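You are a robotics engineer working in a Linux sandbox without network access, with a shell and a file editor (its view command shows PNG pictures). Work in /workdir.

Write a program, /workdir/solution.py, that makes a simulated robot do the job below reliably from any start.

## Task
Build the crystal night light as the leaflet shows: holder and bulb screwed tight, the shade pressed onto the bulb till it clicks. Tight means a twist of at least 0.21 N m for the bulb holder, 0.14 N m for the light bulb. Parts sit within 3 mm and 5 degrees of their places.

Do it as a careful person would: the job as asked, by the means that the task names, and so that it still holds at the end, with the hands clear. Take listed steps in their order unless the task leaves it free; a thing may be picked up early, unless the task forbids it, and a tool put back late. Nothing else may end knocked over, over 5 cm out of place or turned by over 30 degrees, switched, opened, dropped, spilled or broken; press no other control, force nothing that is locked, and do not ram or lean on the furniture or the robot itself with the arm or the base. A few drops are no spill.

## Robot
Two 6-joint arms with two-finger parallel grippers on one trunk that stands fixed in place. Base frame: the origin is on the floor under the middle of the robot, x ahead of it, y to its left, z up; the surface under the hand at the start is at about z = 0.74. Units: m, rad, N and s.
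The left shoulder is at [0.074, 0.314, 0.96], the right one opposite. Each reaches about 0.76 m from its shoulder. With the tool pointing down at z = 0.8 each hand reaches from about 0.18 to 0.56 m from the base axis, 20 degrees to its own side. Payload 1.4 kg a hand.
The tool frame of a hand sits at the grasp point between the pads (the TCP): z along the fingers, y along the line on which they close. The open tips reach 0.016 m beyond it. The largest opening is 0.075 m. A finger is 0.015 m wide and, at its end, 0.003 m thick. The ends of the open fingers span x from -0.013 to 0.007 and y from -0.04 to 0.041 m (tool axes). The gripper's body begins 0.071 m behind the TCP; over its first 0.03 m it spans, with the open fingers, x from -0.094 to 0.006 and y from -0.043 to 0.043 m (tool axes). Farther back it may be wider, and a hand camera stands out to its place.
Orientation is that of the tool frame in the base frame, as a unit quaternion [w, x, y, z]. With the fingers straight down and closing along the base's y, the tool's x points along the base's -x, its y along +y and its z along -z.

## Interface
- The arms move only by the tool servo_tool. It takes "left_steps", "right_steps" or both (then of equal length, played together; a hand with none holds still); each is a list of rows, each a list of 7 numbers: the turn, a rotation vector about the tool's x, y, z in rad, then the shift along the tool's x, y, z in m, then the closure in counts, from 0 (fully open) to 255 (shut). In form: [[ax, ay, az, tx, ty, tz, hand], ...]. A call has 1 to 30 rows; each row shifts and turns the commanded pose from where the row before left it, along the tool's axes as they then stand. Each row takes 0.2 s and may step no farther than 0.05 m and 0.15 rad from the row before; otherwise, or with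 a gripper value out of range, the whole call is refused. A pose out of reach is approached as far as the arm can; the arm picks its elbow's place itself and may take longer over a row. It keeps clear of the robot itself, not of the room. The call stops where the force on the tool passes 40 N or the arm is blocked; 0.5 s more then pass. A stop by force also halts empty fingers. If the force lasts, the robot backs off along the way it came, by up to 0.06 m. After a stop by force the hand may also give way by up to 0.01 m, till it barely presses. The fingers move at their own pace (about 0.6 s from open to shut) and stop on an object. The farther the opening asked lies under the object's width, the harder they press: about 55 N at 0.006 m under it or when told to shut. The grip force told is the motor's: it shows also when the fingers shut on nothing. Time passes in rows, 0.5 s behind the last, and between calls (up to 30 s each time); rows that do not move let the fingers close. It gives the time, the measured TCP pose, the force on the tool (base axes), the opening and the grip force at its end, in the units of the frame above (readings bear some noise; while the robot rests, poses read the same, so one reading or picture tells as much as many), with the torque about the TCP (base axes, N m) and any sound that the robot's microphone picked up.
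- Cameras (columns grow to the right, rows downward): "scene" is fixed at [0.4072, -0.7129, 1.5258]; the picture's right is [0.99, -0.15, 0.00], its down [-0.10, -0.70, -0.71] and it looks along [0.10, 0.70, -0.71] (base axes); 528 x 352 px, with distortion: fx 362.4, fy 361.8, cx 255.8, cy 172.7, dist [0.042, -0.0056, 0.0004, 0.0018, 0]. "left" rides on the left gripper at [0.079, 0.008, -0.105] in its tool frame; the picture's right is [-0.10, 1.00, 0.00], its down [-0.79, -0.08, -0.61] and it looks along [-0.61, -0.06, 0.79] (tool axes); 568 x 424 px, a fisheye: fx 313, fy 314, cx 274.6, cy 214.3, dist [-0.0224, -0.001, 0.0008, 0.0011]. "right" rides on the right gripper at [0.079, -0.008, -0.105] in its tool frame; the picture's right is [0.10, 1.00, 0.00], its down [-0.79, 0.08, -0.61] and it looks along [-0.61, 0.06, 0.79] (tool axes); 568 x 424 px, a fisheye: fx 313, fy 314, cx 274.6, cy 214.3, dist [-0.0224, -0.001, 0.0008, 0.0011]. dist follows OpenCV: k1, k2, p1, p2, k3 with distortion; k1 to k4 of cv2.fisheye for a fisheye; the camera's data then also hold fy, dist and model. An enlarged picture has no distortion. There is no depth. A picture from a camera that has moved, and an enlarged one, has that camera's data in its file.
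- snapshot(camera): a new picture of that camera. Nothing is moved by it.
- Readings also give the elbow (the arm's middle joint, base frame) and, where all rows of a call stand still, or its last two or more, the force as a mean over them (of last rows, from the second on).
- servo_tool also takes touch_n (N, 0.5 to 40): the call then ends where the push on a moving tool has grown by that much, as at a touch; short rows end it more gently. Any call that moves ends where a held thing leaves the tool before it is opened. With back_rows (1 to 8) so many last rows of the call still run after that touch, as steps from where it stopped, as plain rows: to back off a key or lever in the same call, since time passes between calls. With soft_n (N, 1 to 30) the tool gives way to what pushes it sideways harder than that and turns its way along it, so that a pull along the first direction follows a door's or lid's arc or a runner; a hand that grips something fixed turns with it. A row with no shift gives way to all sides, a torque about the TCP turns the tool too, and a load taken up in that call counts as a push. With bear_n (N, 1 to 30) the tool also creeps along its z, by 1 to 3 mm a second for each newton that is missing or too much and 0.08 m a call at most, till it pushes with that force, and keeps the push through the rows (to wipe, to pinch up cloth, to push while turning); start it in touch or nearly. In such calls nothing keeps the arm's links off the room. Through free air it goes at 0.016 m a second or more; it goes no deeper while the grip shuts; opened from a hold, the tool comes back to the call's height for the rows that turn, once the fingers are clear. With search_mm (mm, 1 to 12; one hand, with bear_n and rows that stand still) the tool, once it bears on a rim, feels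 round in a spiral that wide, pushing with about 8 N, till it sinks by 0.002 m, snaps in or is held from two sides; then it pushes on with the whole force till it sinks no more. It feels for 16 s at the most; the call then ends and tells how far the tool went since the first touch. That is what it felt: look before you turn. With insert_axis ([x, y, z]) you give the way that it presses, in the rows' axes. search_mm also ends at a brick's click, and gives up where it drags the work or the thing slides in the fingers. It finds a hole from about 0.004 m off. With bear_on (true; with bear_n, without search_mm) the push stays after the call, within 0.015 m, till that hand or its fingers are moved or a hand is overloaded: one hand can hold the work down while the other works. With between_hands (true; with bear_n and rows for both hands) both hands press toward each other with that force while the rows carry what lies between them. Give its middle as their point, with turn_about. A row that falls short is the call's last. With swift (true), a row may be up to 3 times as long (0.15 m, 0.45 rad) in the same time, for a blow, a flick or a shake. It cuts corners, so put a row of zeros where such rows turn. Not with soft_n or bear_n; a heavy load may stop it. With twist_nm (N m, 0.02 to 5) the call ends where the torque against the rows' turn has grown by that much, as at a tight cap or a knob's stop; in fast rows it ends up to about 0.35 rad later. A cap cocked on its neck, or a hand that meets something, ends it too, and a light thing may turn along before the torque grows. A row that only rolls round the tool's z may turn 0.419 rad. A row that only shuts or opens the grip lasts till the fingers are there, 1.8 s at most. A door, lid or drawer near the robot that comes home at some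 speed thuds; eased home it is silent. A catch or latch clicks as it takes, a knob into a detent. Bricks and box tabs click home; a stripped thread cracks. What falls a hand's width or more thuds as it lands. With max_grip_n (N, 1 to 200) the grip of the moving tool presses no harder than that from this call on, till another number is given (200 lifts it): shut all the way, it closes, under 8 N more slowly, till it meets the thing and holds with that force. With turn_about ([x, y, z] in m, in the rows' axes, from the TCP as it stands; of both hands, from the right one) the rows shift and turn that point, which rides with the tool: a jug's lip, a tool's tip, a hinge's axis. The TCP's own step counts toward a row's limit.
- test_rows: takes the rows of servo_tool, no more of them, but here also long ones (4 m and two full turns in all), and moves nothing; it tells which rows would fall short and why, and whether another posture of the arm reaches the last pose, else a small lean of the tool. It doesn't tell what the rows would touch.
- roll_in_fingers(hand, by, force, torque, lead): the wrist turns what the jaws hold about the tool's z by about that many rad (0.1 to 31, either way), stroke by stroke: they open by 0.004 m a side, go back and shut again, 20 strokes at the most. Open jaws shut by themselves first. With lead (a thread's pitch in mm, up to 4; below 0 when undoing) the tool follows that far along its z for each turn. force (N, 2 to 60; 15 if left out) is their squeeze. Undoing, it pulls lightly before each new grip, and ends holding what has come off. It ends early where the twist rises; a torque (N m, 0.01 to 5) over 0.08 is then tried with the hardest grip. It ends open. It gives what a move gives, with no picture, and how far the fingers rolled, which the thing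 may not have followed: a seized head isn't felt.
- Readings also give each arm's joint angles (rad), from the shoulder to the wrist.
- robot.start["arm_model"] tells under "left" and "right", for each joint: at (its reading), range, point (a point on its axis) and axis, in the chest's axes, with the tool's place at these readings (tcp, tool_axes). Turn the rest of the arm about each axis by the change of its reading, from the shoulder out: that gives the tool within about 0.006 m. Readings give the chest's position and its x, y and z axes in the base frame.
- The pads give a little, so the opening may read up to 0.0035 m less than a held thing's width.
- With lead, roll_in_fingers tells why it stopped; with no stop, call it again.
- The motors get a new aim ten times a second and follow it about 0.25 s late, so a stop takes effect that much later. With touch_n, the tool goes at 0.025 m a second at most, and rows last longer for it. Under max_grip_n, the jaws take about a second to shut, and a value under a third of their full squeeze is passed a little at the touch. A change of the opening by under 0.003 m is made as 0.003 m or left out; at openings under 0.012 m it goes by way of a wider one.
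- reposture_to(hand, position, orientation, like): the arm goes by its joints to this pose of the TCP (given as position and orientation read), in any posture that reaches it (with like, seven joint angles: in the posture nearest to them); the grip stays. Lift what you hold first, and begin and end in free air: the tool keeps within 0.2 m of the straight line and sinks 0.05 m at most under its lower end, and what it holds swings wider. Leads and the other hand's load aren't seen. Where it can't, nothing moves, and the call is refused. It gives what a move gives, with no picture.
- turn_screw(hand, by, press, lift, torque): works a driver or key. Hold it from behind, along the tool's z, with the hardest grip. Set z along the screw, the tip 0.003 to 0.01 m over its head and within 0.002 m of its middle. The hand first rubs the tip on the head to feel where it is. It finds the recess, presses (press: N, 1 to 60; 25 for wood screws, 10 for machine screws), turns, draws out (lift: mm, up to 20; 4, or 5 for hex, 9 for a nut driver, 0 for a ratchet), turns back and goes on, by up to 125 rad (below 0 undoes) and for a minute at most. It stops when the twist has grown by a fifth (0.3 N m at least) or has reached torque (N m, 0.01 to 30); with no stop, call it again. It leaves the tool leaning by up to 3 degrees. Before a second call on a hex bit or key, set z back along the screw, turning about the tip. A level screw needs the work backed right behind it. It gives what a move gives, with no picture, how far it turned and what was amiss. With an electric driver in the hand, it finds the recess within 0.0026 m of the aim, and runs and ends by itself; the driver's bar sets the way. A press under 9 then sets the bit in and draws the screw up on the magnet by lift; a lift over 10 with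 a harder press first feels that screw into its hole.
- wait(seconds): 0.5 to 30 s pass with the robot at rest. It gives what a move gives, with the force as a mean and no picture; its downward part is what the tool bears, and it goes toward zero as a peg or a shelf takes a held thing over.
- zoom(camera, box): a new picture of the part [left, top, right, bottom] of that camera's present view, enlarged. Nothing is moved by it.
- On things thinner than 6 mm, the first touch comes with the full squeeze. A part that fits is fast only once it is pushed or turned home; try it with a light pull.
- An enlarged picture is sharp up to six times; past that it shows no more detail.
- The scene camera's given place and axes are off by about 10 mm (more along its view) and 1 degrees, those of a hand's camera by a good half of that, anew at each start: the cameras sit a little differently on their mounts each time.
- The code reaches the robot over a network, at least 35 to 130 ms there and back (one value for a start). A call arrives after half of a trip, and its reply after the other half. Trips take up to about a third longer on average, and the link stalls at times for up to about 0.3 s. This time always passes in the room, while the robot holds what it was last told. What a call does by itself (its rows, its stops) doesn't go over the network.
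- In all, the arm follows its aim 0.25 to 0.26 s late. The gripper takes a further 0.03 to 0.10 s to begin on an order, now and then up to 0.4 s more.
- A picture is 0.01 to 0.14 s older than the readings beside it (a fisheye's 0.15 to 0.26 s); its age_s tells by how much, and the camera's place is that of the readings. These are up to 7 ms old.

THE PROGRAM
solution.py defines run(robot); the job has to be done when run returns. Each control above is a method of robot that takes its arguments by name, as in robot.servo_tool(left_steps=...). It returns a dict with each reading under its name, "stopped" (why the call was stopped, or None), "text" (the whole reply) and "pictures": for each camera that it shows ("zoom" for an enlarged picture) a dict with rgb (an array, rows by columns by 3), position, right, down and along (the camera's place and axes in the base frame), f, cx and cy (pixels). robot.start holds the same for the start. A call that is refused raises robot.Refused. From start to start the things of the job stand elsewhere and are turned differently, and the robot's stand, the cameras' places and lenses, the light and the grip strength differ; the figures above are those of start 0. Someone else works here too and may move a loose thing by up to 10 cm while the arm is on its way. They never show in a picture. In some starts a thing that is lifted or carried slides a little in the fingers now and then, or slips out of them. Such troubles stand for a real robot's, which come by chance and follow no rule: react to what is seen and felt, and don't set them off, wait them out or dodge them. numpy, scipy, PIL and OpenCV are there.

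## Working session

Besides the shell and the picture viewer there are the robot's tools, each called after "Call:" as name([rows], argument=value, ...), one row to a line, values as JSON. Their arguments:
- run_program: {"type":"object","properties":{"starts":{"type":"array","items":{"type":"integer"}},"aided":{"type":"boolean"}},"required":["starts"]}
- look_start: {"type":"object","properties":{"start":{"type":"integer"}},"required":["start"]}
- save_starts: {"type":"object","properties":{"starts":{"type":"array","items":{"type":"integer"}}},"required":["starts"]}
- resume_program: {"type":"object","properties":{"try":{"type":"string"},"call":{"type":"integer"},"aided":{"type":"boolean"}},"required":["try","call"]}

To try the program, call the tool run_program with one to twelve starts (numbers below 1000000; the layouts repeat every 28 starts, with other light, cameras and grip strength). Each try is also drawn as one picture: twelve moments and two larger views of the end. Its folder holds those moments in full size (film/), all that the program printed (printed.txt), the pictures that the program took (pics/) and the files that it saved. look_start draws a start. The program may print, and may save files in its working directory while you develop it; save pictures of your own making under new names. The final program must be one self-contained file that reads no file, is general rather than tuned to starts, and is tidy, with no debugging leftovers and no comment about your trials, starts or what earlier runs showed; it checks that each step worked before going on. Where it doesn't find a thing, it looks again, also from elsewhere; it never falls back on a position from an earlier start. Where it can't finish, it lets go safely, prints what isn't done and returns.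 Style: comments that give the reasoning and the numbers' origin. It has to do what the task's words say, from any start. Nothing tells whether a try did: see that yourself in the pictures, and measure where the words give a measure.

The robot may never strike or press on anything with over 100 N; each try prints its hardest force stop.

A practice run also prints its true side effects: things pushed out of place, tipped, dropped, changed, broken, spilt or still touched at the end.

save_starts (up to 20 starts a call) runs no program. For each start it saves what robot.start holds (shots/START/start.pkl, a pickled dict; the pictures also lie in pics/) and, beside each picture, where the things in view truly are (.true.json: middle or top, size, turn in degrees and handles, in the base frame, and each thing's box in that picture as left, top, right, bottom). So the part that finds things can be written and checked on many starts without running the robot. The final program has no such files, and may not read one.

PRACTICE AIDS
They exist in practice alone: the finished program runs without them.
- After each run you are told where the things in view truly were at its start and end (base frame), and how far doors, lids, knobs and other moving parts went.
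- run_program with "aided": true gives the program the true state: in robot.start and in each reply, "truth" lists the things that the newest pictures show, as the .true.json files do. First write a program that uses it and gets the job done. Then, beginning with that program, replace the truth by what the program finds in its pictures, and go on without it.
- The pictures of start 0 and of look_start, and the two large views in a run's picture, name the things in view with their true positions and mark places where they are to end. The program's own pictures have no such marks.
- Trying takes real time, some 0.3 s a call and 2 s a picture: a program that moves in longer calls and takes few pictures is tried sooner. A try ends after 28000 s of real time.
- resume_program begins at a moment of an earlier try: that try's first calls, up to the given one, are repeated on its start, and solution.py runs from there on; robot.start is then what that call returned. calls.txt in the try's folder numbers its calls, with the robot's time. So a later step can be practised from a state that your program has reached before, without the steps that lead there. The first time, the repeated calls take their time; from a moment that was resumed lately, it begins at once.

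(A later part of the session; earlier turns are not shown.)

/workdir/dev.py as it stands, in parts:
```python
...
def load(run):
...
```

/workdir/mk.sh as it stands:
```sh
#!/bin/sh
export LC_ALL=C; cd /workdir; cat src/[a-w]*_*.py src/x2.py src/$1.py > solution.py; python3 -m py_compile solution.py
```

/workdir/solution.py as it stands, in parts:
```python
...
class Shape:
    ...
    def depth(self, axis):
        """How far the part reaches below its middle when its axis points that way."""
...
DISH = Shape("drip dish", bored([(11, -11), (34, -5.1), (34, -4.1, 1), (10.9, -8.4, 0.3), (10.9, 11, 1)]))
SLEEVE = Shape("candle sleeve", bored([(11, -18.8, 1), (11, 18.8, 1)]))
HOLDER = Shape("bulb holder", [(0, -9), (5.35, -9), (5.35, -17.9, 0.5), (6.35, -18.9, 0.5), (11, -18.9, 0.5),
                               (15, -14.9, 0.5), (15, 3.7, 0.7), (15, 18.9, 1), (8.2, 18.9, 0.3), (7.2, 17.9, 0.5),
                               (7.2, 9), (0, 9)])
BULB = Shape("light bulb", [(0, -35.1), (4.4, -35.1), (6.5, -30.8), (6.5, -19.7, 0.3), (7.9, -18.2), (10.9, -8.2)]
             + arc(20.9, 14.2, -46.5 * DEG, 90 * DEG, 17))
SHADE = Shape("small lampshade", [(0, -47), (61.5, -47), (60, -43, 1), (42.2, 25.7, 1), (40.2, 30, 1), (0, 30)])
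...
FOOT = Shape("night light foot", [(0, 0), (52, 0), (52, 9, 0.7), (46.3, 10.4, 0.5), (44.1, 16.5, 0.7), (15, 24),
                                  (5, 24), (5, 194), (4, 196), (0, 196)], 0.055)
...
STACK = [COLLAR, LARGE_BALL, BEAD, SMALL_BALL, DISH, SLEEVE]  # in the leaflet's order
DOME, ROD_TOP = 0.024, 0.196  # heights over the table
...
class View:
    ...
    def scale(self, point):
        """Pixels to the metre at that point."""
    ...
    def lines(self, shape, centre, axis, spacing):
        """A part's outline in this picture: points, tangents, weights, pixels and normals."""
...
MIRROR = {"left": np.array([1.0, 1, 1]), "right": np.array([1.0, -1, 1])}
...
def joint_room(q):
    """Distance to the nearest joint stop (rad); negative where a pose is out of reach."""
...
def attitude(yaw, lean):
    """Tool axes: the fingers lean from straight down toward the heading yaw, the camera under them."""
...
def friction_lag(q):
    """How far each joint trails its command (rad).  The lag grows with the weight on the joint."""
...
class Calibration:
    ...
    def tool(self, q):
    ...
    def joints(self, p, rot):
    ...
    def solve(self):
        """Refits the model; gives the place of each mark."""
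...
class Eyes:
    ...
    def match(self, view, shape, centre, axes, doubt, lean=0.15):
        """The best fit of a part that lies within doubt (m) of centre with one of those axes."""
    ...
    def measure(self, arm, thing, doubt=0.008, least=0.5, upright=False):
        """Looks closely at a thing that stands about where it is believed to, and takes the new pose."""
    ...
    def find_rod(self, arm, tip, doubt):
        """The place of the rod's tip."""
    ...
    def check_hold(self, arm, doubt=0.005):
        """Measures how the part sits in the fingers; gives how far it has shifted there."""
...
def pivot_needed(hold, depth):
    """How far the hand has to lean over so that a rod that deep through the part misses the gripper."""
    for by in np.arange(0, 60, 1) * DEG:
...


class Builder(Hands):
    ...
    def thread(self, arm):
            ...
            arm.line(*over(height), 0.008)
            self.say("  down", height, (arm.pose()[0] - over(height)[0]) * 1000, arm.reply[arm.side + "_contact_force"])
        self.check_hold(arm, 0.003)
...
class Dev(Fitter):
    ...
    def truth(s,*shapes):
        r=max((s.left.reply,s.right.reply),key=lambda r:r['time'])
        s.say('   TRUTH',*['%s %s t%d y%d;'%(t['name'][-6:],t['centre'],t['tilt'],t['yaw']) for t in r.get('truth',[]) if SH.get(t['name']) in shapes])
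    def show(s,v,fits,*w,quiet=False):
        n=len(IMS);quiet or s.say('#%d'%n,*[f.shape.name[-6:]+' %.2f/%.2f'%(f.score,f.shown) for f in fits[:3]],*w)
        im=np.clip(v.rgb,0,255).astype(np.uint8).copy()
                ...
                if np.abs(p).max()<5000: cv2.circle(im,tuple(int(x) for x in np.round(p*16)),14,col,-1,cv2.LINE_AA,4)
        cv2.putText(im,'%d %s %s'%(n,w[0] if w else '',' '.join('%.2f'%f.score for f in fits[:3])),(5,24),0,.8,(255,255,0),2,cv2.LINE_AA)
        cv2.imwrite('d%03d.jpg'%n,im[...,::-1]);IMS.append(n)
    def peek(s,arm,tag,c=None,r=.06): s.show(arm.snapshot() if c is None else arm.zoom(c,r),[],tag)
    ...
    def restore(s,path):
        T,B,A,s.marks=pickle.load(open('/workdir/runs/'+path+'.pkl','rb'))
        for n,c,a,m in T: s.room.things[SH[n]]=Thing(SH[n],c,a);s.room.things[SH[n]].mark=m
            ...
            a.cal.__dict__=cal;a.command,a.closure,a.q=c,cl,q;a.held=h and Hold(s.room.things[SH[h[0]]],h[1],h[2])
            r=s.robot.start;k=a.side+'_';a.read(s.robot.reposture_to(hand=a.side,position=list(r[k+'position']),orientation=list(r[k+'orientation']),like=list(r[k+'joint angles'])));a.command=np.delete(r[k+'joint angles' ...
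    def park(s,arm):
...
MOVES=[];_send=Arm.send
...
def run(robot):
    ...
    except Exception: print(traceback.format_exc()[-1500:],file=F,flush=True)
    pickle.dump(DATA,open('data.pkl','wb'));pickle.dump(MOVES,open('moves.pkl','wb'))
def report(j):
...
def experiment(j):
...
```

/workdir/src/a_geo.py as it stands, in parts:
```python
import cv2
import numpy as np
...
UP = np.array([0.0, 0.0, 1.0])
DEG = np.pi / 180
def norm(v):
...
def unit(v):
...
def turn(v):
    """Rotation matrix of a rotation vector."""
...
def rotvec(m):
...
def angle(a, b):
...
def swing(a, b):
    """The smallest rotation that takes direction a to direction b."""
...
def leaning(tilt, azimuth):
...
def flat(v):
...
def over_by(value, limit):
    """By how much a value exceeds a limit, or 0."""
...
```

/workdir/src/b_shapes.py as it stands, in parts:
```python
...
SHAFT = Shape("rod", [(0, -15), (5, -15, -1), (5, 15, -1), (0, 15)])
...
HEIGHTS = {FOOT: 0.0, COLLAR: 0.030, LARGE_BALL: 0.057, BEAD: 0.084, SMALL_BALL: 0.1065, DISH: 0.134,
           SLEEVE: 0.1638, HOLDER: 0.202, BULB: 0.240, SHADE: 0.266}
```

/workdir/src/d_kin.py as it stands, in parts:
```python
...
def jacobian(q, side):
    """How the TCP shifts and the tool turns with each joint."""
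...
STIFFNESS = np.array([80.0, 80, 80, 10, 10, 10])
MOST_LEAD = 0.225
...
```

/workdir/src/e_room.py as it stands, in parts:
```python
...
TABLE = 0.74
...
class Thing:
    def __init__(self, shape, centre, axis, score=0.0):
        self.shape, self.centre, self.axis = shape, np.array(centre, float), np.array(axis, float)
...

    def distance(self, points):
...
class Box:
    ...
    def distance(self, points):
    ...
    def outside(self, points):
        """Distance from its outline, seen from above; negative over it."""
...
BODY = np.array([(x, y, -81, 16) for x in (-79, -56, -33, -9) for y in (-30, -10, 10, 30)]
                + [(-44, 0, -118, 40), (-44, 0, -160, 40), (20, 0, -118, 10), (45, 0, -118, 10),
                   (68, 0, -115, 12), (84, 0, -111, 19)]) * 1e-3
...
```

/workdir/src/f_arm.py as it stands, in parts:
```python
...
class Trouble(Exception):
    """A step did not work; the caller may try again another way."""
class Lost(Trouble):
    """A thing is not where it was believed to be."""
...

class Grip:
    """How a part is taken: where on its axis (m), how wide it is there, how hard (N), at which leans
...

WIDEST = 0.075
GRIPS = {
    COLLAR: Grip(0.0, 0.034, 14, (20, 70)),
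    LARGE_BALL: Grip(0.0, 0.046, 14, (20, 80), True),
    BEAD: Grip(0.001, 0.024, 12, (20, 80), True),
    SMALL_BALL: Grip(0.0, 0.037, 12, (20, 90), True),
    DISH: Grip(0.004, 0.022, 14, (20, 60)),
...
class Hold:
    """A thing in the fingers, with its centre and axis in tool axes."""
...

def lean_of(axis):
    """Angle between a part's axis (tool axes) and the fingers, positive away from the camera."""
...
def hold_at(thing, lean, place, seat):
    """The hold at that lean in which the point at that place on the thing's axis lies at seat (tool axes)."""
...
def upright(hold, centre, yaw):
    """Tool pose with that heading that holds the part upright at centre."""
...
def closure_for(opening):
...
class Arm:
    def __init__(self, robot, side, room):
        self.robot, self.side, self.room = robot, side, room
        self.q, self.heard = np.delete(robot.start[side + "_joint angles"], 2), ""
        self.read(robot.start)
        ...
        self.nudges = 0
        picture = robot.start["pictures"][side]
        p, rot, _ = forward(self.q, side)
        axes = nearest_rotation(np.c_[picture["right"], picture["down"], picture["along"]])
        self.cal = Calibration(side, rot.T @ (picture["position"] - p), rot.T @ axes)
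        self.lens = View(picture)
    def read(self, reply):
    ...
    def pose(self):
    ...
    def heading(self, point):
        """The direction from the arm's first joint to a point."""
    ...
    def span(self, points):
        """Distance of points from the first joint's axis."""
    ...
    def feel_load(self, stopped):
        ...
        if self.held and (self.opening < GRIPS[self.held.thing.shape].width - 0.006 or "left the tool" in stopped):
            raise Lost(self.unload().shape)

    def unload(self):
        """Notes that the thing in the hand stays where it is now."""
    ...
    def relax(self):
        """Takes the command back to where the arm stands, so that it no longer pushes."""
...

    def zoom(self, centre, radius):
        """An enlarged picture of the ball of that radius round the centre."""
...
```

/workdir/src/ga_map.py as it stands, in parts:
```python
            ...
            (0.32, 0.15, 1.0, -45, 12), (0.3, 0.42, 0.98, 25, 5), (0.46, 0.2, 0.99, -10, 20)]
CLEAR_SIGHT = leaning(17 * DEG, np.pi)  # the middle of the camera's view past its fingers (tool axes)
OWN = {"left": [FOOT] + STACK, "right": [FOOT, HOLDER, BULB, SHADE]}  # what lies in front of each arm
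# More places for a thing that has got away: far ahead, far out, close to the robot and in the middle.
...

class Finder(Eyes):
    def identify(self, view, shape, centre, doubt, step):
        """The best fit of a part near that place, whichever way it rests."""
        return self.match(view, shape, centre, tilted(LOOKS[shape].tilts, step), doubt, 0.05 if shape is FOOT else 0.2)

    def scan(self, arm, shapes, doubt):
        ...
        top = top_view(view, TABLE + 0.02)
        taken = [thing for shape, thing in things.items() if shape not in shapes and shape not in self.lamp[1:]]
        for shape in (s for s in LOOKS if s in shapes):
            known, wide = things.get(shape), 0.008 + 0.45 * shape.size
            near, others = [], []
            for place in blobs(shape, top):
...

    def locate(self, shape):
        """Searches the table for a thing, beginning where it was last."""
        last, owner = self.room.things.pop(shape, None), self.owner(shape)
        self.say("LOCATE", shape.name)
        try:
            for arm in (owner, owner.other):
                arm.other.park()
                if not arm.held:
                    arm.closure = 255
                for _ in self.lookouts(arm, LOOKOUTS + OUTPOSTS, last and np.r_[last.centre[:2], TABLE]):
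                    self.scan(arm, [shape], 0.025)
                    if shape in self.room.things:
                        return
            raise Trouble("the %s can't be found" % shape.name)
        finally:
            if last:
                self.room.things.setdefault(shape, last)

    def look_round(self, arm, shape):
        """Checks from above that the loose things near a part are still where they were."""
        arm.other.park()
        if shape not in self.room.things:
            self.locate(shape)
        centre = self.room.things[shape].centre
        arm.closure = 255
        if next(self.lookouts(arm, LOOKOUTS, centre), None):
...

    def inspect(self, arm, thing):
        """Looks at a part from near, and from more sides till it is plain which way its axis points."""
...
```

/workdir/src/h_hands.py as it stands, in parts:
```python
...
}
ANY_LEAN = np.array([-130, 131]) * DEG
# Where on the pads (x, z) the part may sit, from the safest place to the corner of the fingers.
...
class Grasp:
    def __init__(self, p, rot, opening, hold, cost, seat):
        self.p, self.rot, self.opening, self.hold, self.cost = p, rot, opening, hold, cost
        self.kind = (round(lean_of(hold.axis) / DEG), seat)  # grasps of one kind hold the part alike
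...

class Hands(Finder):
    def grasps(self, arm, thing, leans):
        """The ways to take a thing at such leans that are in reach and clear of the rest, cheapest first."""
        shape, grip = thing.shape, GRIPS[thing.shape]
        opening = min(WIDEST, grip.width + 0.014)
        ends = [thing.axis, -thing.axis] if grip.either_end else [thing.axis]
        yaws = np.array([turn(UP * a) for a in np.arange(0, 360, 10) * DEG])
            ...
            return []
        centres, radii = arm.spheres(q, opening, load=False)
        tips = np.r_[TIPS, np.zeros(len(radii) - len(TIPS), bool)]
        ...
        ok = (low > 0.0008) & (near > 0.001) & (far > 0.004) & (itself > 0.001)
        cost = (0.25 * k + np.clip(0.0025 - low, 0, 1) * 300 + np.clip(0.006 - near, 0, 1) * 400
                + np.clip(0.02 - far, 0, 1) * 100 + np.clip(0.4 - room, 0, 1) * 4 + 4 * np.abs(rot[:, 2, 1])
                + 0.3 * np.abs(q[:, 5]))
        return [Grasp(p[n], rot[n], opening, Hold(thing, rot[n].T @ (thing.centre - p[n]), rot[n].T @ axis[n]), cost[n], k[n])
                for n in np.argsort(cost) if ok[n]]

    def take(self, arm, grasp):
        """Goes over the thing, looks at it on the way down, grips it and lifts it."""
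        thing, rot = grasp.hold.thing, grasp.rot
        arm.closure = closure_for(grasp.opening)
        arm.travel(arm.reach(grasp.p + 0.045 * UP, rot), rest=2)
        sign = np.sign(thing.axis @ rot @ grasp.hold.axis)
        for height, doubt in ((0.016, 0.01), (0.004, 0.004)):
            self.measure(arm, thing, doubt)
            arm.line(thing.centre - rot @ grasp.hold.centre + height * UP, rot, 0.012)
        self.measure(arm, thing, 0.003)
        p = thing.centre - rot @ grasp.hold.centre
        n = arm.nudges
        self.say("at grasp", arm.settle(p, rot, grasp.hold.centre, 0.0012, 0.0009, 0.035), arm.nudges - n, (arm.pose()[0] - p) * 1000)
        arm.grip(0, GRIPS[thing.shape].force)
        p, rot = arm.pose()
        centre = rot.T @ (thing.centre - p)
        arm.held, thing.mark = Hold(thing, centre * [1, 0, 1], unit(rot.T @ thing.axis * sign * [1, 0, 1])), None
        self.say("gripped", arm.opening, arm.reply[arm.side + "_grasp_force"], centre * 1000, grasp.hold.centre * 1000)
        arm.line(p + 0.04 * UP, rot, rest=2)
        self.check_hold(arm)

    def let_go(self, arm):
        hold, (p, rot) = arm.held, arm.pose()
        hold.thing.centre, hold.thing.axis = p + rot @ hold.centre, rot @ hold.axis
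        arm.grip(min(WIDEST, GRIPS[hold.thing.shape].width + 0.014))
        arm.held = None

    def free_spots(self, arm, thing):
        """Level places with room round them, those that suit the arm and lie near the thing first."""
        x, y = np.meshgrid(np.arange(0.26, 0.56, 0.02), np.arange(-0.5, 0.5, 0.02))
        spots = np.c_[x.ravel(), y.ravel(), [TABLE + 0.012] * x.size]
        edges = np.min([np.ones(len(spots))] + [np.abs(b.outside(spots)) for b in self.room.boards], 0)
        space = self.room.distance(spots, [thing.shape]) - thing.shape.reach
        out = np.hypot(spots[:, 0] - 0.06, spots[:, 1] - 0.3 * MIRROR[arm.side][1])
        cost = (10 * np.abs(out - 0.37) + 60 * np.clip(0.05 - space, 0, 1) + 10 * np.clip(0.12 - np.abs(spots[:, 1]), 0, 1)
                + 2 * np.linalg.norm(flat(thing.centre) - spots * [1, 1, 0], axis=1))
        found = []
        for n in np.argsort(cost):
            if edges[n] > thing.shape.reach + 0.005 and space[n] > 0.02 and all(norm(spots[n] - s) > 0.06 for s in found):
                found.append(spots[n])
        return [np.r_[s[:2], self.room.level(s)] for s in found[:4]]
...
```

```bash
cd /workdir && python3 - <<'E'
def sub(path,a,b):
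    s=open(path).read();assert s.count(a)==1,(path,a,s.count(a));open(path,'w').write(s.replace(a,b))
sub('src/e_room.py','''    def __init__(self, shape, centre, axis, score=0.0):''','''    """A part in its place; score tells how well it was recognised there, and is 0 once it is lost."""

    def __init__(self, shape, centre, axis, score=1.0):''')
sub('src/ga_map.py','''            known, wide = things.get(shape), 0.008 + 0.45 * shape.size
            near, others = [], []''','''            known = things[shape] if self.knows(shape) else None
            wide, near, others = 0.008 + 0.45 * shape.size, [], []''')
sub('src/ga_map.py','''        taken = [thing for shape, thing in things.items() if shape not in shapes and shape not in self.lamp[1:]]''','''        taken = [things[s] for s in things if self.knows(s) and s not in shapes and s not in self.lamp[1:]]''')
sub('src/ga_map.py','''class Finder(Eyes):
''','''class Finder(Eyes):
    def knows(self, shape):
        return shape in self.room.things and self.room.things[shape].score > 0

''')
s=open('src/ga_map.py').read()
a=s.index('    def locate(');b=s.index('    def inspect(')
s=s[:a]+'''    def locate(self, shape):
        """Searches the table for a thing whose place isn't known, beginning where it was last."""
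        last, owner = self.room.things.get(shape), self.owner(shape)
        self.say("LOCATE", shape.name)
        for arm in (owner, owner.other):
            arm.other.park()
            arm.closure = 255
            for _ in self.lookouts(arm, LOOKOUTS + OUTPOSTS, last and np.r_[last.centre[:2], TABLE]):
                self.scan(arm, [shape], 0.025)
                if self.knows(shape):
                    return
        raise Trouble("the %s can't be found" % shape.name)

    def look_round(self, arm, shape):
        """Finds a part if need be, and checks from above that the loose things near it have stayed put."""
        if not self.knows(shape):
            self.locate(shape)
        arm.other.park()
        arm.closure = 255
        centre = self.room.things[shape].centre
        if next(self.lookouts(arm, LOOKOUTS, centre), None):
            near = [s for s, t in self.room.things.items() if s not in self.lamp and norm(flat(t.centre - centre)) < 0.25]
            self.scan(arm, near + [FOOT] * (len(self.lamp) == 1), 0.025)

'''+s[b:]
open('src/ga_map.py','w').write(s)
sub('src/f_arm.py','''            raise Lost(self.unload().shape)
''','''            thing = self.unload()
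            thing.centre[2] = TABLE + thing.shape.reach
            raise Lost(thing.shape)
''')
s=open('src/h_hands.py').read()
a=s.index('class Grip:');b=s.index('ANY_LEAN')
s=s[:a]+s[b:]
a=s.index('def lean_of');b=s.index('class Hands')
s=s[:a]+s[b:]
s=s.replace('''    def __init__(self, p, rot, opening, hold, cost, seat):
        self.p, self.rot, self.opening, self.hold, self.cost = p, rot, opening, hold, cost''','''    def __init__(self, p, rot, hold, cost, seat):
        self.p, self.rot, self.hold, self.cost = p, rot, hold, cost''')
s=s.replace('''        opening = min(WIDEST, grip.width + 0.014)
''','')
s=s.replace("arm.spheres(q, opening, load=False)","arm.spheres(q, grip.opening, load=False)").replace("Grasp(p[n], rot[n], opening, Hold","Grasp(p[n], rot[n], Hold")
s=s.replace('''        cost = (0.25 * k + np.clip(0.0025 - low, 0, 1) * 300 + np.clip(0.006 - near, 0, 1) * 400
                + np.clip(0.02 - far, 0, 1) * 100 + np.clip(0.4 - room, 0, 1) * 4 + 4 * np.abs(rot[:, 2, 1])
                + 0.3 * np.abs(q[:, 5]))
''','''        cost = (0.25 * k + 300 * over_by(0.0025, low) + 400 * over_by(0.006, near) + 100 * over_by(0.02, far)
                + 4 * over_by(0.4, room) + 4 * np.abs(rot[:, 2, 1]) + 0.3 * np.abs(q[:, 5]))
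        for failed in self.tried.get(shape, []):  # a grasp that has not worked is not tried again soon
            cost += 1.5 * (np.linalg.norm(rot - failed, axis=(1, 2)) < 0.5)
''')
s=s.replace('''class Hands(Finder):
''','''class Hands(Finder):
    def __init__(self, robot):
        super().__init__(robot)
        self.tried = {}

''')
a=s.index('    def take(')
s=s[:a]+'''    def take(self, arm, grasp):
        """Goes over the thing, looks at it on the way down, grips it and lifts it.

        It stops short and gives False if, seen from near, the thing is turned otherwise than planned.
        """
        thing, rot, seat = grasp.hold.thing, grasp.rot, grasp.hold.centre
        grip, planned = GRIPS[thing.shape], thing.axis
        sign = np.sign(planned @ rot @ grasp.hold.axis)
        self.tried.setdefault(thing.shape, []).append(rot)
        arm.closure = closure_for(grip.opening)
        arm.travel(arm.reach(grasp.p + 0.045 * UP, rot), rest=2)
        for height, doubt in ((0.016, 0.012), (0.004, 0.004)):
            self.measure(arm, thing, doubt)
            if angle(thing.axis, planned) > 10 * DEG:
                self.tried[thing.shape].pop()
                return False
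            arm.line(thing.centre - rot @ seat + height * UP, rot, 0.012)
        self.measure(arm, thing, 0.003)
        n = arm.nudges
        self.say("at grasp", arm.settle(thing.centre - rot @ seat, rot, seat, 0.0012, 0.0009, 0.035), arm.nudges - n, (arm.pose()[0] - thing.centre + rot @ seat) * 1000)
        arm.grip(0, grip.force)
        self.say("gripped", arm.opening, arm.reply[arm.side + "_grasp_force"])
        if abs(arm.opening - grip.width + 0.001) > 0.0035:
            raise Trouble("the %s is not squarely between the fingers" % thing.shape.name)
        p, rot = arm.pose()
        arm.held = Hold(thing, rot.T @ (thing.centre - p) * [1, 0, 1], unit(rot.T @ thing.axis * sign * [1, 0, 1]))
        arm.line(p + 0.04 * UP, rot, rest=2)
        self.check_hold(arm)
        self.tried[thing.shape].pop()
        return True

    def let_go(self, arm):
        arm.grip(GRIPS[arm.unload().shape].opening)

    def free_spots(self, arm, thing):
        """Level places with room round them, those that suit the arm and lie near the thing first."""
        x, y = np.meshgrid(np.arange(max(0.26, self.room.front + 0.07), 0.56, 0.02), np.arange(-0.46, 0.46, 0.02))
        spots = np.c_[x.ravel(), y.ravel(), [TABLE + 0.012] * x.size]
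        edges = np.min([np.abs(b.outside(spots)) for b in self.room.boards], 0)
        space = self.room.distance(spots, [thing.shape]) - thing.shape.reach
        cost = (10 * np.abs(arm.span(spots) - 0.37) + 60 * over_by(0.05, space) + 10 * over_by(0.12, np.abs(spots[:, 1]))
                + 2 * np.linalg.norm(flat(thing.centre - spots), axis=1))
        found = []
        for n in np.argsort(cost):
            if edges[n] > thing.shape.reach + 0.005 and space[n] > 0.02 and all(norm(spots[n] - s) > 0.06 for s in found):
                found.append(spots[n])
        return [np.r_[s[:2], self.room.level(s)] for s in found[:5]]

    def rests(self, user, thing, tilt):
        """Ways for a thing to rest at free spots: standing if it can, or else lying at that tilt with
        its top as near to the robot's side as the wrist may allow."""
        shape = thing.shape
        ways = [(0.0, 0)] * (shape is not BULB) + [(tilt, a) for a in (180, 130, -130, 95, -95, 60, -60, 0) if tilt > 0.3]
        spots = self.free_spots(user, thing)
        for tilt, azimuth in ways:
            for spot in spots:
                axis = leaning(tilt, user.heading(spot) + azimuth * DEG)
                yield Thing(shape, spot + shape.depth(axis) * UP, axis)

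    def lying_tilt(self, thing):
        """A ball rests at any tilt; a thing that is upside down can only be laid on its side at first."""
        return GRIPS[thing.shape].lying or min(angle(thing.axis, UP), np.pi / 2)

    def best_grasp(self, arm, thing, fitness):
        """The cheapest grasp, counting what the fitness function makes of its hold; None if there is none."""
        grasps, extra = self.grasps(arm, thing, GRIPS[thing.shape].leans), {}
        for grasp in grasps:
            if grasp.kind[0] not in extra:
                extra[grasp.kind[0]] = fitness(grasp.hold)
            grasp.cost += extra[grasp.kind[0]]
        return min((g for g in grasps if np.isfinite(g.cost)), key=lambda g: g.cost, default=None)

    def plan_shift(self, user, thing, fitness):
        """An arm, its grasp and its way to put the thing down, so that the user arm can then take it
        for the lamp, with the cost of the worst of the three grasps; failing that, any shift."""
        best = (np.inf, None, None, None)
        for arm in (user, user.other):
            picks = {g.kind: g for g in reversed(self.grasps(arm, thing, ANY_LEAN))}
            for there in self.rests(user, thing, self.lying_tilt(thing)) if picks else ():
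                pairs = [(picks[g.kind], g) for g in self.grasps(arm, there, ANY_LEAN) if g.kind in picks]
                if pairs:
                    pick, drop = min(pairs, key=lambda pair: pair[0].cost + pair[1].cost)
                    then = self.best_grasp(user, there, fitness)
                    cost = max(pick.cost, drop.cost, then.cost if then else 20) + 0.5 * (arm is not user)
                    best = min(best, (cost, arm, pick, drop), key=lambda plan: plan[0])
                    if cost < max(2.5, pick.cost + 0.6):
                        return best
        return best

    def put_down(self, arm, drop):
        """Sets the thing in the hand down where that grasp would take it up."""
        hold, there = arm.held, drop.hold.thing
        axis = drop.rot @ drop.hold.axis

        def over(height):
            if angle(drop.rot @ hold.axis, axis) > 0.2:
                raise Trouble("the %s has turned in the fingers" % there.shape.name)
            rot = swing(drop.rot @ hold.axis, axis) @ drop.rot
            return there.centre + height * UP - rot @ hold.centre, rot

        arm.travel(arm.reach(*over(0.03)), rest=2)
        try:
            self.check_hold(arm)
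        except Trouble:
            pass  # the fingers still feel it, and it has to go down all the same
        arm.line(*over(0.006), 0.012)
        arm.settle(*over(0.0), hold.centre, 0.004, 0.001, 0.03, 4)
        self.let_go(arm)
        p, rot = arm.pose()
        arm.line(p + 0.045 * UP, rot, rest=2)

    def set_aside(self, arm):
        """Puts down whatever the hand holds, at a free spot."""
        hold = arm.held
        self.say("SET ASIDE", hold.thing.shape.name)
        for there in self.rests(arm, hold.thing, self.lying_tilt(hold.thing)):
            for drop in self.grasps(arm, there, ANY_LEAN):
                if angle(drop.hold.axis, hold.axis) < 0.12:
                    return self.put_down(arm, drop)
        raise Trouble("there is no place to put the %s down" % hold.thing.shape.name)

    def fetch(self, user, shape, fitness):
        """Gets a part into that hand, in a hold for which the fitness function gives a finite cost."""
        for arm in (user, user.other):
            if arm.held and not (arm is user and arm.held.thing.shape is shape and np.isfinite(fitness(arm.held))):
                self.set_aside(arm)
        shifts, inspected = 0, False
        for _ in range(8):
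            if user.held:
                return
            if not inspected:
                centre = self.room.things[shape].centre if self.knows(shape) else None
                near = user.other if centre is not None and user.span(centre) > max(0.68, user.other.span(centre)) else user
                self.look_round(near, shape)
                self.inspect(near, self.room.things[shape])
            thing, inspected = self.room.things[shape], True
            arm, pick, drop = user, self.best_grasp(user, thing, fitness), None
            cost = pick.cost if pick else np.inf
            if cost > 3.5 and (shifts < 2 or not pick):
                plan = self.plan_shift(user, thing, fitness)
                if plan[0] + 1 < cost:
                    cost, arm, pick, drop = plan
            if not pick:
                raise Trouble("there is no way to take the %s" % shape.name)
            self.say("=== grasp", shape.name, arm.side, "shift" if drop else "", cost, pick.kind, angle(pick.rot[:, 2], -UP) / DEG)
            self.truth(shape)
            arm.other.park()
            if self.take(arm, pick) and drop:
                self.put_down(arm, drop)
                shifts, inspected = shifts + 1, False
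        if not user.held:
            raise Trouble("the %s could not be taken" % shape.name)


'''
open('src/h_hands.py','w').write(s)
E
cat > src/i_build.py <<'E'
# ----------------------------------------------------------------------------------------------
# Placing the foot and stacking the parts on its rod
# ----------------------------------------------------------------------------------------------
def pivoted(hold, by):
    return Hold(hold.thing, hold.centre, turn([0, by, 0]) @ hold.axis)


def pivot_needed(hold, depth):
    """How far the hand has to lean over so that a rod that deep through the part misses the gripper."""
    for by in np.arange(0, 60, 1) * DEG:
        rod = hold.centre + np.linspace(0, depth, 30)[:, None] * pivoted(hold, by).axis
        if np.min(np.linalg.norm(rod[:, None] - BODY[:, :3], axis=2) - BODY[:, 3]) > 0.015:
            return by
    return by


class Builder(Hands):
    def leeway(self, spots):
        """The room that the foot would have at those places: to the boards and the table's edge, and to the parts."""
        edges = [b.outside(spots) for b in self.room.boards] + [spots[..., 0] - self.room.front]
        parts = [np.linalg.norm(flat(spots - t.centre), axis=-1) - (s.radius if s is SHADE else s.reach)
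                 for s, t in self.room.things.items() if s not in self.lamp]
        return np.min(edges, 0) - FOOT.radius, np.min(parts + [1 + 0 * edges[0]], 0) - FOOT.radius

    def site_cost(self, spots):
        """How badly a place suits the lamp, about 1 for each centimetre.

        From the arms' kinematics: the shade can be pressed with 25 N up to 0.42 m from a first joint,
        the right hand turns far enough up to 0.5 m, and the left gets over the rod up to 0.55 m.
        """
        left, right = self.left.span(spots), self.right.span(spots)
        edges, parts = self.leeway(spots)
        return (100 * (over_by(np.minimum(left, right), 0.42) + over_by(right, 0.5) + over_by(left, 0.55)
                       + over_by(0.34, np.minimum(left, right)) + over_by(0.3, spots[..., 0]) + over_by(0.015, edges))
                + 40 * (over_by(right, 0.42) + over_by(left, 0.5) + over_by(0.04, parts)) + 300 * over_by(0.0, edges))

    def plan_drag(self, site):
        """An arm, a hold on the rod and a heading with which the foot can be drawn to that site."""
        foot, plans = self.room.things[FOOT], []
        top = HEIGHTS[self.lamp[-1]] + self.lamp[-1].top if self.lamp[1:] else 0
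        stops = np.linspace(foot.centre, site, 6)
        # Held higher than 0.1 m, the foot would tip before it slides.
        for arm, height, lean, aside in product((self.right, self.left), (0.07, 0.085, 0.1), (64, 70), range(-60, 61, 15)):
            hold, yaw = hold_at(foot, lean * DEG, height, SEATS[0]), arm.heading(stops[3]) + aside * DEG
            p, rot = upright(hold, stops, yaw)
            q = arm.cal.joints(np.r_[[p[0] - 0.05 * unit(flat(rot[:, 2])) + 0.02 * UP], p, [p[-1] - 0.04 * unit(flat(rot[:, 2]))]], rot)
            if height > top + 0.02 and joint_room(q).min() > 0.12:
                gap = arm.clearance(q, 0.05, self.lamp).min()
                if gap > 0.01:
                    cost = 30 * height + 150 * over_by(0.025, gap) + 3 * over_by(0.4, joint_room(q).min()) + abs(aside) / 100
                    plans.append((cost, arm, hold, yaw))
        return min(plans, key=lambda plan: plan[0])[1:] if plans else None

    def plan_site(self):
        """A better site that the foot can be drawn to in a straight line, and how; None if there is none."""
        here = self.room.things[FOOT].centre
        x, y = np.meshgrid(np.arange(0.26, 0.52, 0.01), np.arange(-0.24, 0.24, 0.01))
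        sites = np.c_[x.ravel(), y.ravel(), [here[2]] * x.size]
        edges, parts = self.leeway(np.linspace(here, sites, 16))
        clear = (edges.min(0) >= min(0.006, edges[0, 0] - 0.001)) & (parts.min(0) >= min(0.012, parts[0, 0] - 0.001))
        cost = np.where(clear, self.site_cost(sites) + 4 * np.linalg.norm(sites - here, axis=1), np.inf)
        for n in np.argsort(cost)[:40:3]:
            if cost[n] < self.site_cost(here) - 1:
                plan = self.plan_drag(sites[n])
                if plan:
                    return (sites[n],) + plan
        return None

    def view_lamp(self, arm):
        """Finds the foot anew from near."""
        foot = self.room.things[FOOT]
        if next(self.close_looks(arm, foot, [(25, 0), (25, -50), (25, 50), (40, 0), (50, 0)]), None):
            self.measure(arm, foot, 0.02, 0.45)

    def place_foot(self):
        """Draws the foot by its rod to where both arms can work on the lamp, unless it stands there."""
        for _ in range(3):
            if not self.knows(FOOT):
                self.locate(FOOT)
            plan = self.plan_site()
            if not plan:
                return
            site, arm, hold, yaw = plan
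            foot, height = hold.thing, (SEATS[0] - hold.centre) @ hold.axis
            self.say("=== drag", arm.side, foot.centre * 1000, site * 1000, height, lean_of(hold.axis) / DEG, self.site_cost(foot.centre), self.site_cost(site))
            arm.other.park()
            self.view_lamp(arm)
            p, rot = upright(hold, foot.centre, yaw)
            back = -unit(flat(rot[:, 2]))
            arm.closure = closure_for(0.05)
            arm.travel(arm.reach(p + 0.05 * back + 0.02 * UP, rot), rest=2)
            view = self.close_up(arm, SHAFT, foot.centre + (height + 0.01) * UP, 0.015)
            fit = self.match(view, SHAFT, foot.centre + (height + 0.01) * UP, [UP], 0.012, 0.02)
            self.show(view, [fit], "shaft", (fit.centre - foot.centre) * 1000)
            if fit.score < 0.6:
                raise Lost(FOOT)
            arm.line(*upright(hold, foot.centre, yaw), 0.015)
            arm.grip(0, 40)
            self.say("  rod gripped", arm.opening)
            if abs(arm.opening - 0.009) > 0.0035:
                raise Lost(FOOT)
            # The soft arm trails by a centimetre or two under the foot's friction, so it aims that far ahead.
            ahead = np.zeros(3)
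            for stop in list(np.linspace(foot.centre, site, 2 + int(norm(site - foot.centre) / 0.04))[1:]) + [site]:
                arm.line(*upright(hold, stop + ahead, yaw), 0.01)
                p, rot = arm.pose()
                self.shift_lamp(p + rot @ SEATS[0])
                ahead += np.clip(0.8 * flat(stop - foot.centre), -0.015, 0.015)
                self.say("  dragged", (p + rot @ SEATS[0] - stop - height * UP) * 1000, ahead * 1000)
                self.truth(FOOT)
            arm.relax()
            arm.grip(0.05)
            arm.line(arm.pose()[0] + 0.04 * back + 0.01 * UP, rot)
            self.view_lamp(arm)
            self.truth(FOOT)

    def way_down(self, hold):
        """The cost of taking a part down the rod in that hold, the best heading for it, and how far
        over its seat it must be let go so that the hand stays clear of what lies around."""
        arm, shape, foot = self.left, hold.thing.shape, self.room.things[FOOT].centre
        if abs(lean_of(hold.axis) - np.mean(GRIPS[shape].leans)) > np.ptp(GRIPS[shape].leans) / 2 + 0.1:
            return np.inf, 0, 0
        late = pivoted(hold, pivot_needed(hold, ROD_TOP - HEIGHTS[shape]))
        gaps, best = np.array([0.002, 0.012, 0.022, 0.035, 0.06]), (np.inf, 0, 0)
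        for yaw in arm.heading(foot) + np.arange(-70, 71, 10) * DEG:
            top = arm.cal.joints(*upright(hold, foot + (ROD_TOP + 0.025 - shape.bottom) * UP, yaw))
            p, rot = upright(late, foot + HEIGHTS[shape] * UP, yaw)
            p = p + gaps[:, None] * UP
            q = arm.cal.joints(np.array([p, p - (shape.radius + 0.022) * unit(flat(rot[:, 2])) + 0.012 * UP]), rot)
            room = min(joint_room(top), joint_room(q).min())
            if room > 0.06:
                clear = arm.clearance(q, GRIPS[shape].opening, self.lamp + [shape], load=False).min(0)
                cost = np.where(clear > 0.005, 40 * gaps + 50 * over_by(0.02, clear), np.inf)
                cost += 4 * over_by(0.35, room) + 0.5 * abs(yaw - arm.heading(foot)) + abs(lean_of(hold.axis) - 42 * DEG)
                best = min(best, (cost.min(), yaw, gaps[cost.argmin()]))
        return best

    def thread(self):
        """Slips the part in the left hand over the rod and guides it down to its seat."""
        arm, hold = self.left, self.left.held
        shape = hold.thing.shape
        cost, yaw, gap = self.way_down(hold)
        self.say("way", cost, (yaw - arm.heading(self.room.things[FOOT].centre)) / DEG, gap)
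        if not np.isfinite(cost):
            raise Trouble("the %s sits badly in the fingers" % shape.name)
        tip = np.r_[self.room.things[FOOT].centre[:2], TABLE + ROD_TOP]

        def over(height):
            """The pose that holds the part's lower end at that height over the rod's tip."""
            return upright(hold, tip + (height - shape.bottom) * UP, yaw)

        arm.travel(arm.reach(*over(0.025)), rest=2)
        self.check_hold(arm)
        tip = self.find_rod(arm, tip, 0.014)
        arm.line(*over(0.014), 0.012)
        arm.settle(*over(0.012), hold.centre, 0.0015, 0.003)
        self.check_hold(arm, 0.003)
        tip = self.find_rod(arm, tip, 0.003)
        for height in (0.005, -0.004):
            n = arm.nudges
            self.say("  step", height, arm.settle(*over(height), hold.centre + shape.bottom * hold.axis, 0.0008, 0.002, 0.04, 8 if height > 0 else 4), arm.nudges - n, (arm.pose()[0] + arm.pose()[1] @ (hold.centre + shape.bottom * hold.axis) - tip - height * UP) * 1000)
        arm.line(*over(-0.015), 0.008)
        self.say("  down", (arm.pose()[0] - over(-0.015)[0]) * 1000)
        self.truth(shape, FOOT)
        # A part that has missed the tip holds the hand back, or gives way in the fingers.
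        if arm.pose()[0][2] - over(-0.015)[0][2] > 0.008 or self.check_hold(arm, 0.003) > 0.005:
            arm.line(*over(0.025), 0.012)
            raise Trouble("the %s has not gone onto the rod" % shape.name)
        seat = HEIGHTS[shape] + gap - ROD_TOP + shape.bottom
        try:
            by = pivot_needed(hold, ROD_TOP - HEIGHTS[shape])
            if by:
                # With a light grip the hand can lean over, while the rod keeps the part upright.
                height = max(seat, shape.bottom - 0.05)
                arm.line(*over(height), 0.008)
                arm.grip(0, 6)
                hold.axis = pivoted(hold, by).axis
                arm.line(*over(height), 0.02, hold.centre, swing_step=0.05)
                self.say("  pivot", by / DEG, (arm.pose()[0] - over(height)[0]) * 1000, arm.opening)
            arm.line(*over(seat), 0.012)
            self.say("  seat", (arm.pose()[0] - over(seat)[0]) * 1000, arm.opening)
        finally:
            arm.held = None
            hold.thing.centre, hold.thing.axis, hold.thing.score = tip + (HEIGHTS[shape] - ROD_TOP) * UP, UP, 0
            arm.grip(GRIPS[shape].opening)
            p, rot = arm.pose()
            arm.line(p - (shape.radius + 0.022) * unit(flat(rot[:, 2])) + 0.012 * UP, rot, rest=2)
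        self.truth(shape, FOOT)
        if not self.seen_on_lamp(arm, shape, 0.003):
            raise Lost(shape)

    def seen_on_lamp(self, arm, shape, slack):
        """Tells whether a part that was last at the lamp sits on it, at most slack (m) off its final
        height.  If so, it counts as part of the lamp from now on."""
        foot, thing = self.room.things[FOOT].centre, self.room.things.get(shape)
        if not thing or norm(flat(thing.centre - foot)) > 0.03:
            return False
        place = np.r_[foot[:2], TABLE + HEIGHTS[shape]]
        for _ in chain([None] * bool(arm.sees(place)), self.close_looks(arm, Thing(shape, place, UP), FROM_THE_SIDE)):
            view = self.close_up(arm, shape, place, 0.012)
            fit = self.match(view, shape, place, [UP], 0.012, 0.03)
            self.show(view, [fit], "on lamp", (fit.centre - place) * 1000)
            # The calibration leaves heights unsure by 3 mm.
            if fit.score > 0.5 and fit.shown > 0.35 and abs(fit.centre[2] - place[2]) < slack + 0.003:
                self.room.things[shape] = Thing(shape, fit.centre, UP)
                self.lamp.append(shape)
                self.shift_lamp(fit.centre)
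                return True
        return False

    def stack(self, shape):
        """Puts the next part on the rod."""
        if not self.knows(FOOT):
            self.locate(FOOT)
        if self.knows(shape) or not self.seen_on_lamp(self.left, shape, 0.003):
            if not self.left.held:
                self.place_foot()
            self.fetch(self.left, shape, lambda hold: self.way_down(hold)[0])
            self.right.park()
            self.thread()


E
cat > src/j_screw.py <<'E'
# ----------------------------------------------------------------------------------------------
# Screwing in the holder and the bulb
# ----------------------------------------------------------------------------------------------
class Thread:
    """A part that screws on: what it goes onto, how far over its final place it stands when only
    set on (m), its pitch (m), and the grip (N) and the twist (N m) that tighten it."""

    def __init__(self, onto, travel, pitch, force, twist):
        self.onto, self.travel, self.pitch, self.force, self.twist = onto, travel, pitch, force, twist


# The twists are the task's 0.21 and 0.14 N m with a margin for the joints' friction, which may
# make up 0.15 N m of the reading.  The pads pass on about 0.4 times the grip times the width.
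THREADS = {HOLDER: Thread(SLEEVE, 0.006, 0.0015, 60, 0.42), BULB: Thread(HOLDER, 0.008, 0.003, 30, 0.32)}
DISH_RIM = -0.0046  # its height over the dish's middle


class Screwer(Builder):
    def __init__(self, robot):
        super().__init__(robot)
        self.steadying = False

    def steady(self):
        """The left hand takes hold of the dish's rim, since the whole lamp spins at 0.13 N m."""
        arm, dish, options = self.left, self.room.things[DISH], []
        for lean, aside in product((72, 78), range(-60, 31, 10)):
            hold = hold_at(dish, lean * DEG, DISH_RIM, SEATS[0])
            yaw = arm.heading(dish.centre) + aside * DEG
            p, rot = upright(hold, dish.centre, yaw)
            back = -unit(flat(rot[:, 2]))
            q = arm.cal.joints(p + np.outer([0, 0.03, 0.06], back), rot)
            if joint_room(q).min() > 0.1:
                # The farther round to the left it stands, the more room the right hand has to turn.
                cost = 100 * over_by(0.03, arm.clearance(q, WIDEST, self.lamp).min()) + 3 * over_by(0.4, joint_room(q).min())
                options.append((cost + abs(aside + 30) / 60 + abs(lean - 78) / 60, hold, yaw, back))
        if not options:
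            raise Trouble("the left hand can't reach the dish")
        _, hold, yaw, back = min(options, key=lambda option: option[0])
        arm.closure = closure_for(WIDEST)
        arm.travel(arm.reach(*upright(hold, dish.centre + 0.06 * back, yaw)), rest=2)
        self.steadying = True
        for away, doubt in ((0.03, 0.014), (0.012, 0.004)):
            self.measure(arm, dish, doubt, 0.4)
            arm.line(*upright(hold, dish.centre + away * back, yaw), 0.012)
            arm.settle(*upright(hold, dish.centre + away * back, yaw), SEATS[0], 0.0015, 0.003, 0.04, 4)
        arm.line(*upright(hold, dish.centre, yaw), 0.008)
        self.say("steady", arm.settle(*upright(hold, dish.centre, yaw), SEATS[0], 0.0012, 0.002, 0.04, 4), (yaw - arm.heading(dish.centre)) / DEG)
        arm.grip(0, 25)
        self.say("steadied", arm.opening)
        self.truth(DISH, FOOT)
        if abs(arm.opening - 2 * DISH.radius + 0.001) > 0.004:
            raise Trouble("the dish is not squarely between the fingers")

    def release_lamp(self):
        if self.steadying:
            arm, self.steadying = self.left, False
            arm.relax()
            arm.grip(WIDEST)
            p, rot = arm.pose()
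            arm.line(p - 0.06 * unit(flat(rot[:, 2])), rot, 0.015)

    def sweep(self, hold, centre):
        """The headings between which the right hand can turn a part there, from the left to the right."""
        arm = self.right
        yaws = arm.heading(centre) + np.arange(-65, 66, 5) * DEG
        p, rot = (np.array(a) for a in zip(*[upright(hold, centre, yaw) for yaw in yaws]))
        q = arm.cal.joints(p, rot)
        # With its fifth joint nearly straight the wrist has to whip round, and the hand strays.
        ok = (joint_room(q) > 0.07) & (np.abs(q[:, 4] - np.pi / 2) < 1.1)
        ok[ok] = arm.clearance(q[ok], 0.06, self.lamp + [hold.thing.shape], load=False) > 0.005
        runs = np.split(np.arange(len(yaws)), np.flatnonzero(~ok))
        run = max((r[ok[r]] for r in runs), key=len)
        return (yaws[run[-1]], yaws[run[0]]) if len(run) else (0, 0)

    def first_turn(self, hold):
        """The cost of setting a part on its thread in that hold, and the headings for its first turn."""
        shape = hold.thing.shape
        place = np.r_[self.room.things[FOOT].centre[:2], TABLE + HEIGHTS[shape] + THREADS[shape].travel]
        (first, last), (high, low) = (self.sweep(hold, place + h * UP) for h in (0, 0.024))
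        first = min(first, high, self.right.heading(place) + 35 * DEG)
        last = max(last, first - 70 * DEG)
        if first - last < 30 * DEG or first < low or not 15 * DEG < lean_of(hold.axis) < 108 * DEG:
            return np.inf, 0, 0
        return 2 * (70 * DEG - first + last) + 0.7 * abs(lean_of(hold.axis) - 55 * DEG), first, last

    def set_on(self):
        """Sets the part in the right hand onto its thread and gives it a first turn."""
        arm, hold = self.right, self.right.held
        shape = hold.thing.shape
        thread, below = THREADS[shape], self.room.things[THREADS[shape].onto]
        rise = HEIGHTS[shape] + thread.travel - HEIGHTS[thread.onto]
        cost, first, last = self.first_turn(hold)
        self.say("set_on", lean_of(hold.axis) / DEG, first / DEG, last / DEG)
        if not np.isfinite(cost):
            raise Trouble("the %s sits badly in the fingers" % shape.name)

        def over(height, yaw=first):
            return upright(hold, below.centre + (rise + height) * UP, yaw)

        def settle(height, level):
            return arm.settle(*over(height), hold.centre + shape.bottom * hold.axis, level, 0.002, 0.02, 6)

        arm.travel(arm.reach(*over(0.024)), rest=2)
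        for height, doubt, level in ((0.018, 0.014, 0.0015), (0.012, 0.003, 0.0008)):
            self.check_hold(arm, 0.004)
            self.measure(arm, below, doubt, 0.4)
            arm.line(*over(height), 0.012)
            self.say("  step", settle(height, level))
        self.say("  step", settle(0.004, 0.0008))
        arm.line(*over(-0.004), 0.004, rest=2)
        self.say("  on", (arm.pose()[0] - over(0)[0]) * 1000)
        self.truth(shape, FOOT)
        # The thread begins 7 mm below the rim; a part that stands on the rim holds the hand back.
        if arm.pose()[0][2] - over(0)[0][2] > 0.004 or self.check_hold(arm, 0.003) > 0.004:
            arm.line(*over(0.024), 0.012)
            raise Trouble("the %s has not gone onto its thread" % shape.name)
        ok = arm.line(*over(-0.003, last), 0.03, hold.centre, swing_step=0.1, twist_nm=0.12, may_stop=True)
        self.say("  turned", ok, (arm.pose()[0] - over(0, last)[0]) * 1000)
        self.let_go(arm)
        hold.thing.score = 0
        p, rot = arm.pose()
        arm.line(p + 0.03 * UP, rot, rest=2)
        self.truth(shape, FOOT)
        if not self.seen_on_lamp(arm, shape, thread.travel + 0.001):
            raise Lost(shape)

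    def screw(self, thing):
        """Turns a part that sits on its thread, stroke by stroke, till it is home and tight."""
        arm, shape, grip, thread = self.right, thing.shape, GRIPS[thing.shape], THREADS[thing.shape]
        below, options = self.room.things[thread.onto], []
        for lean in np.arange(25, 66, 5) * DEG:
            hold = hold_at(thing, lean, grip.place, np.array([0, 0, 0.007]))
            first, last = self.sweep(hold, thing.centre)
            if joint_room(arm.cal.joints(*upright(hold, thing.centre + 0.035 * UP, (first + last) / 2))) > 0.05:
                options.append((first - last - 0.5 * lean, first, last, hold))
        if not options:
            raise Trouble("the right hand can't reach the %s" % shape.name)
        _, first, last, hold = max(options, key=lambda option: option[0])
        middle, opening = (first + last) / 2, closure_for(grip.width + 0.018)
        self.say("screw", lean_of(hold.axis) / DEG, (first - last) / DEG)

        def swing_to(yaw, height=0.0, rest=1):
            arm.closure = opening
            arm.line(*upright(hold, thing.centre + height * UP, yaw), 0.04, hold.centre, pause=1, rest=rest)

        def stroke(start, end, force, twist, pace):
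            """Swings back with open fingers, grips and turns; gives how far it came, if the twist stopped it."""
            swing_to(start)
            arm.closure = 255  # shut in the same call, so that the twist counts from the empty hand's
            sink = thread.pitch * (start - end) / (2 * np.pi) + 0.001
            through = arm.line(*upright(hold, thing.centre - sink * UP, end), 0.04, hold.centre, swing_step=pace,
                               pause=1, rest=0, max_grip_n=force, twist_nm=twist, may_stop=True)
            rot = arm.pose()[1]
            turned = start - np.arctan2(-rot[1, 0], -rot[0, 0])
            self.say("  stroke", through, twist, turned / DEG, (arm.pose()[0] + rot @ hold.centre - thing.centre) * 1000, arm.opening, arm.reply["right_torque"][2], rotvec(arm.cal.tool(arm.command)[1] @ rot.T)[2], arm.reply["left_torque"][2], arm.reply.get("heard"))
            self.truth(shape, FOOT)
            if arm.opening < grip.width - 0.006:
                raise Lost(FOOT)
            return None if through or not arm.reply["stopped"] else turned

        def gap():
            """Looks at the part and the one below it; gives how far it still has to go down."""
            swing_to(middle, rest=2)
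            self.measure(arm, below, 0.005, 0.3)
            self.measure(arm, thing, 0.005, 0.45)
            self.say("  gap", (thing.centre[2] - below.centre[2] - HEIGHTS[shape] + HEIGHTS[thread.onto]) * 1000)
            return thing.centre[2] - below.centre[2] - HEIGHTS[shape] + HEIGHTS[thread.onto]

        arm.closure = opening
        arm.travel(arm.reach(*upright(hold, thing.centre + 0.03 * UP, middle)), rest=2)
        self.measure(arm, thing, 0.012, 0.45)
        try:
            # Quick strokes with a light grip run it down till the twist rises, or for a turn more than it needs.
            jams, strokes = 0, int((thread.travel / thread.pitch + 1.5) * 2 * np.pi / (first - last)) + 1
            for n in range(strokes):
                if n % 4 == 0:
                    gap()
                if stroke(first, last, grip.force + 4, 0.12, 0.14) is not None:
                    if gap() < 0.0025:
                        break
                    jams += 1
                    if jams == 4:
                        raise Trouble("the %s jams on its thread" % shape.name)
            if gap() > 0.003:
                raise Trouble("the %s doesn't go down its thread" % shape.name)
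            # Slow, hard strokes tighten it.  Once it is tight, a stroke only winds up the soft wrist,
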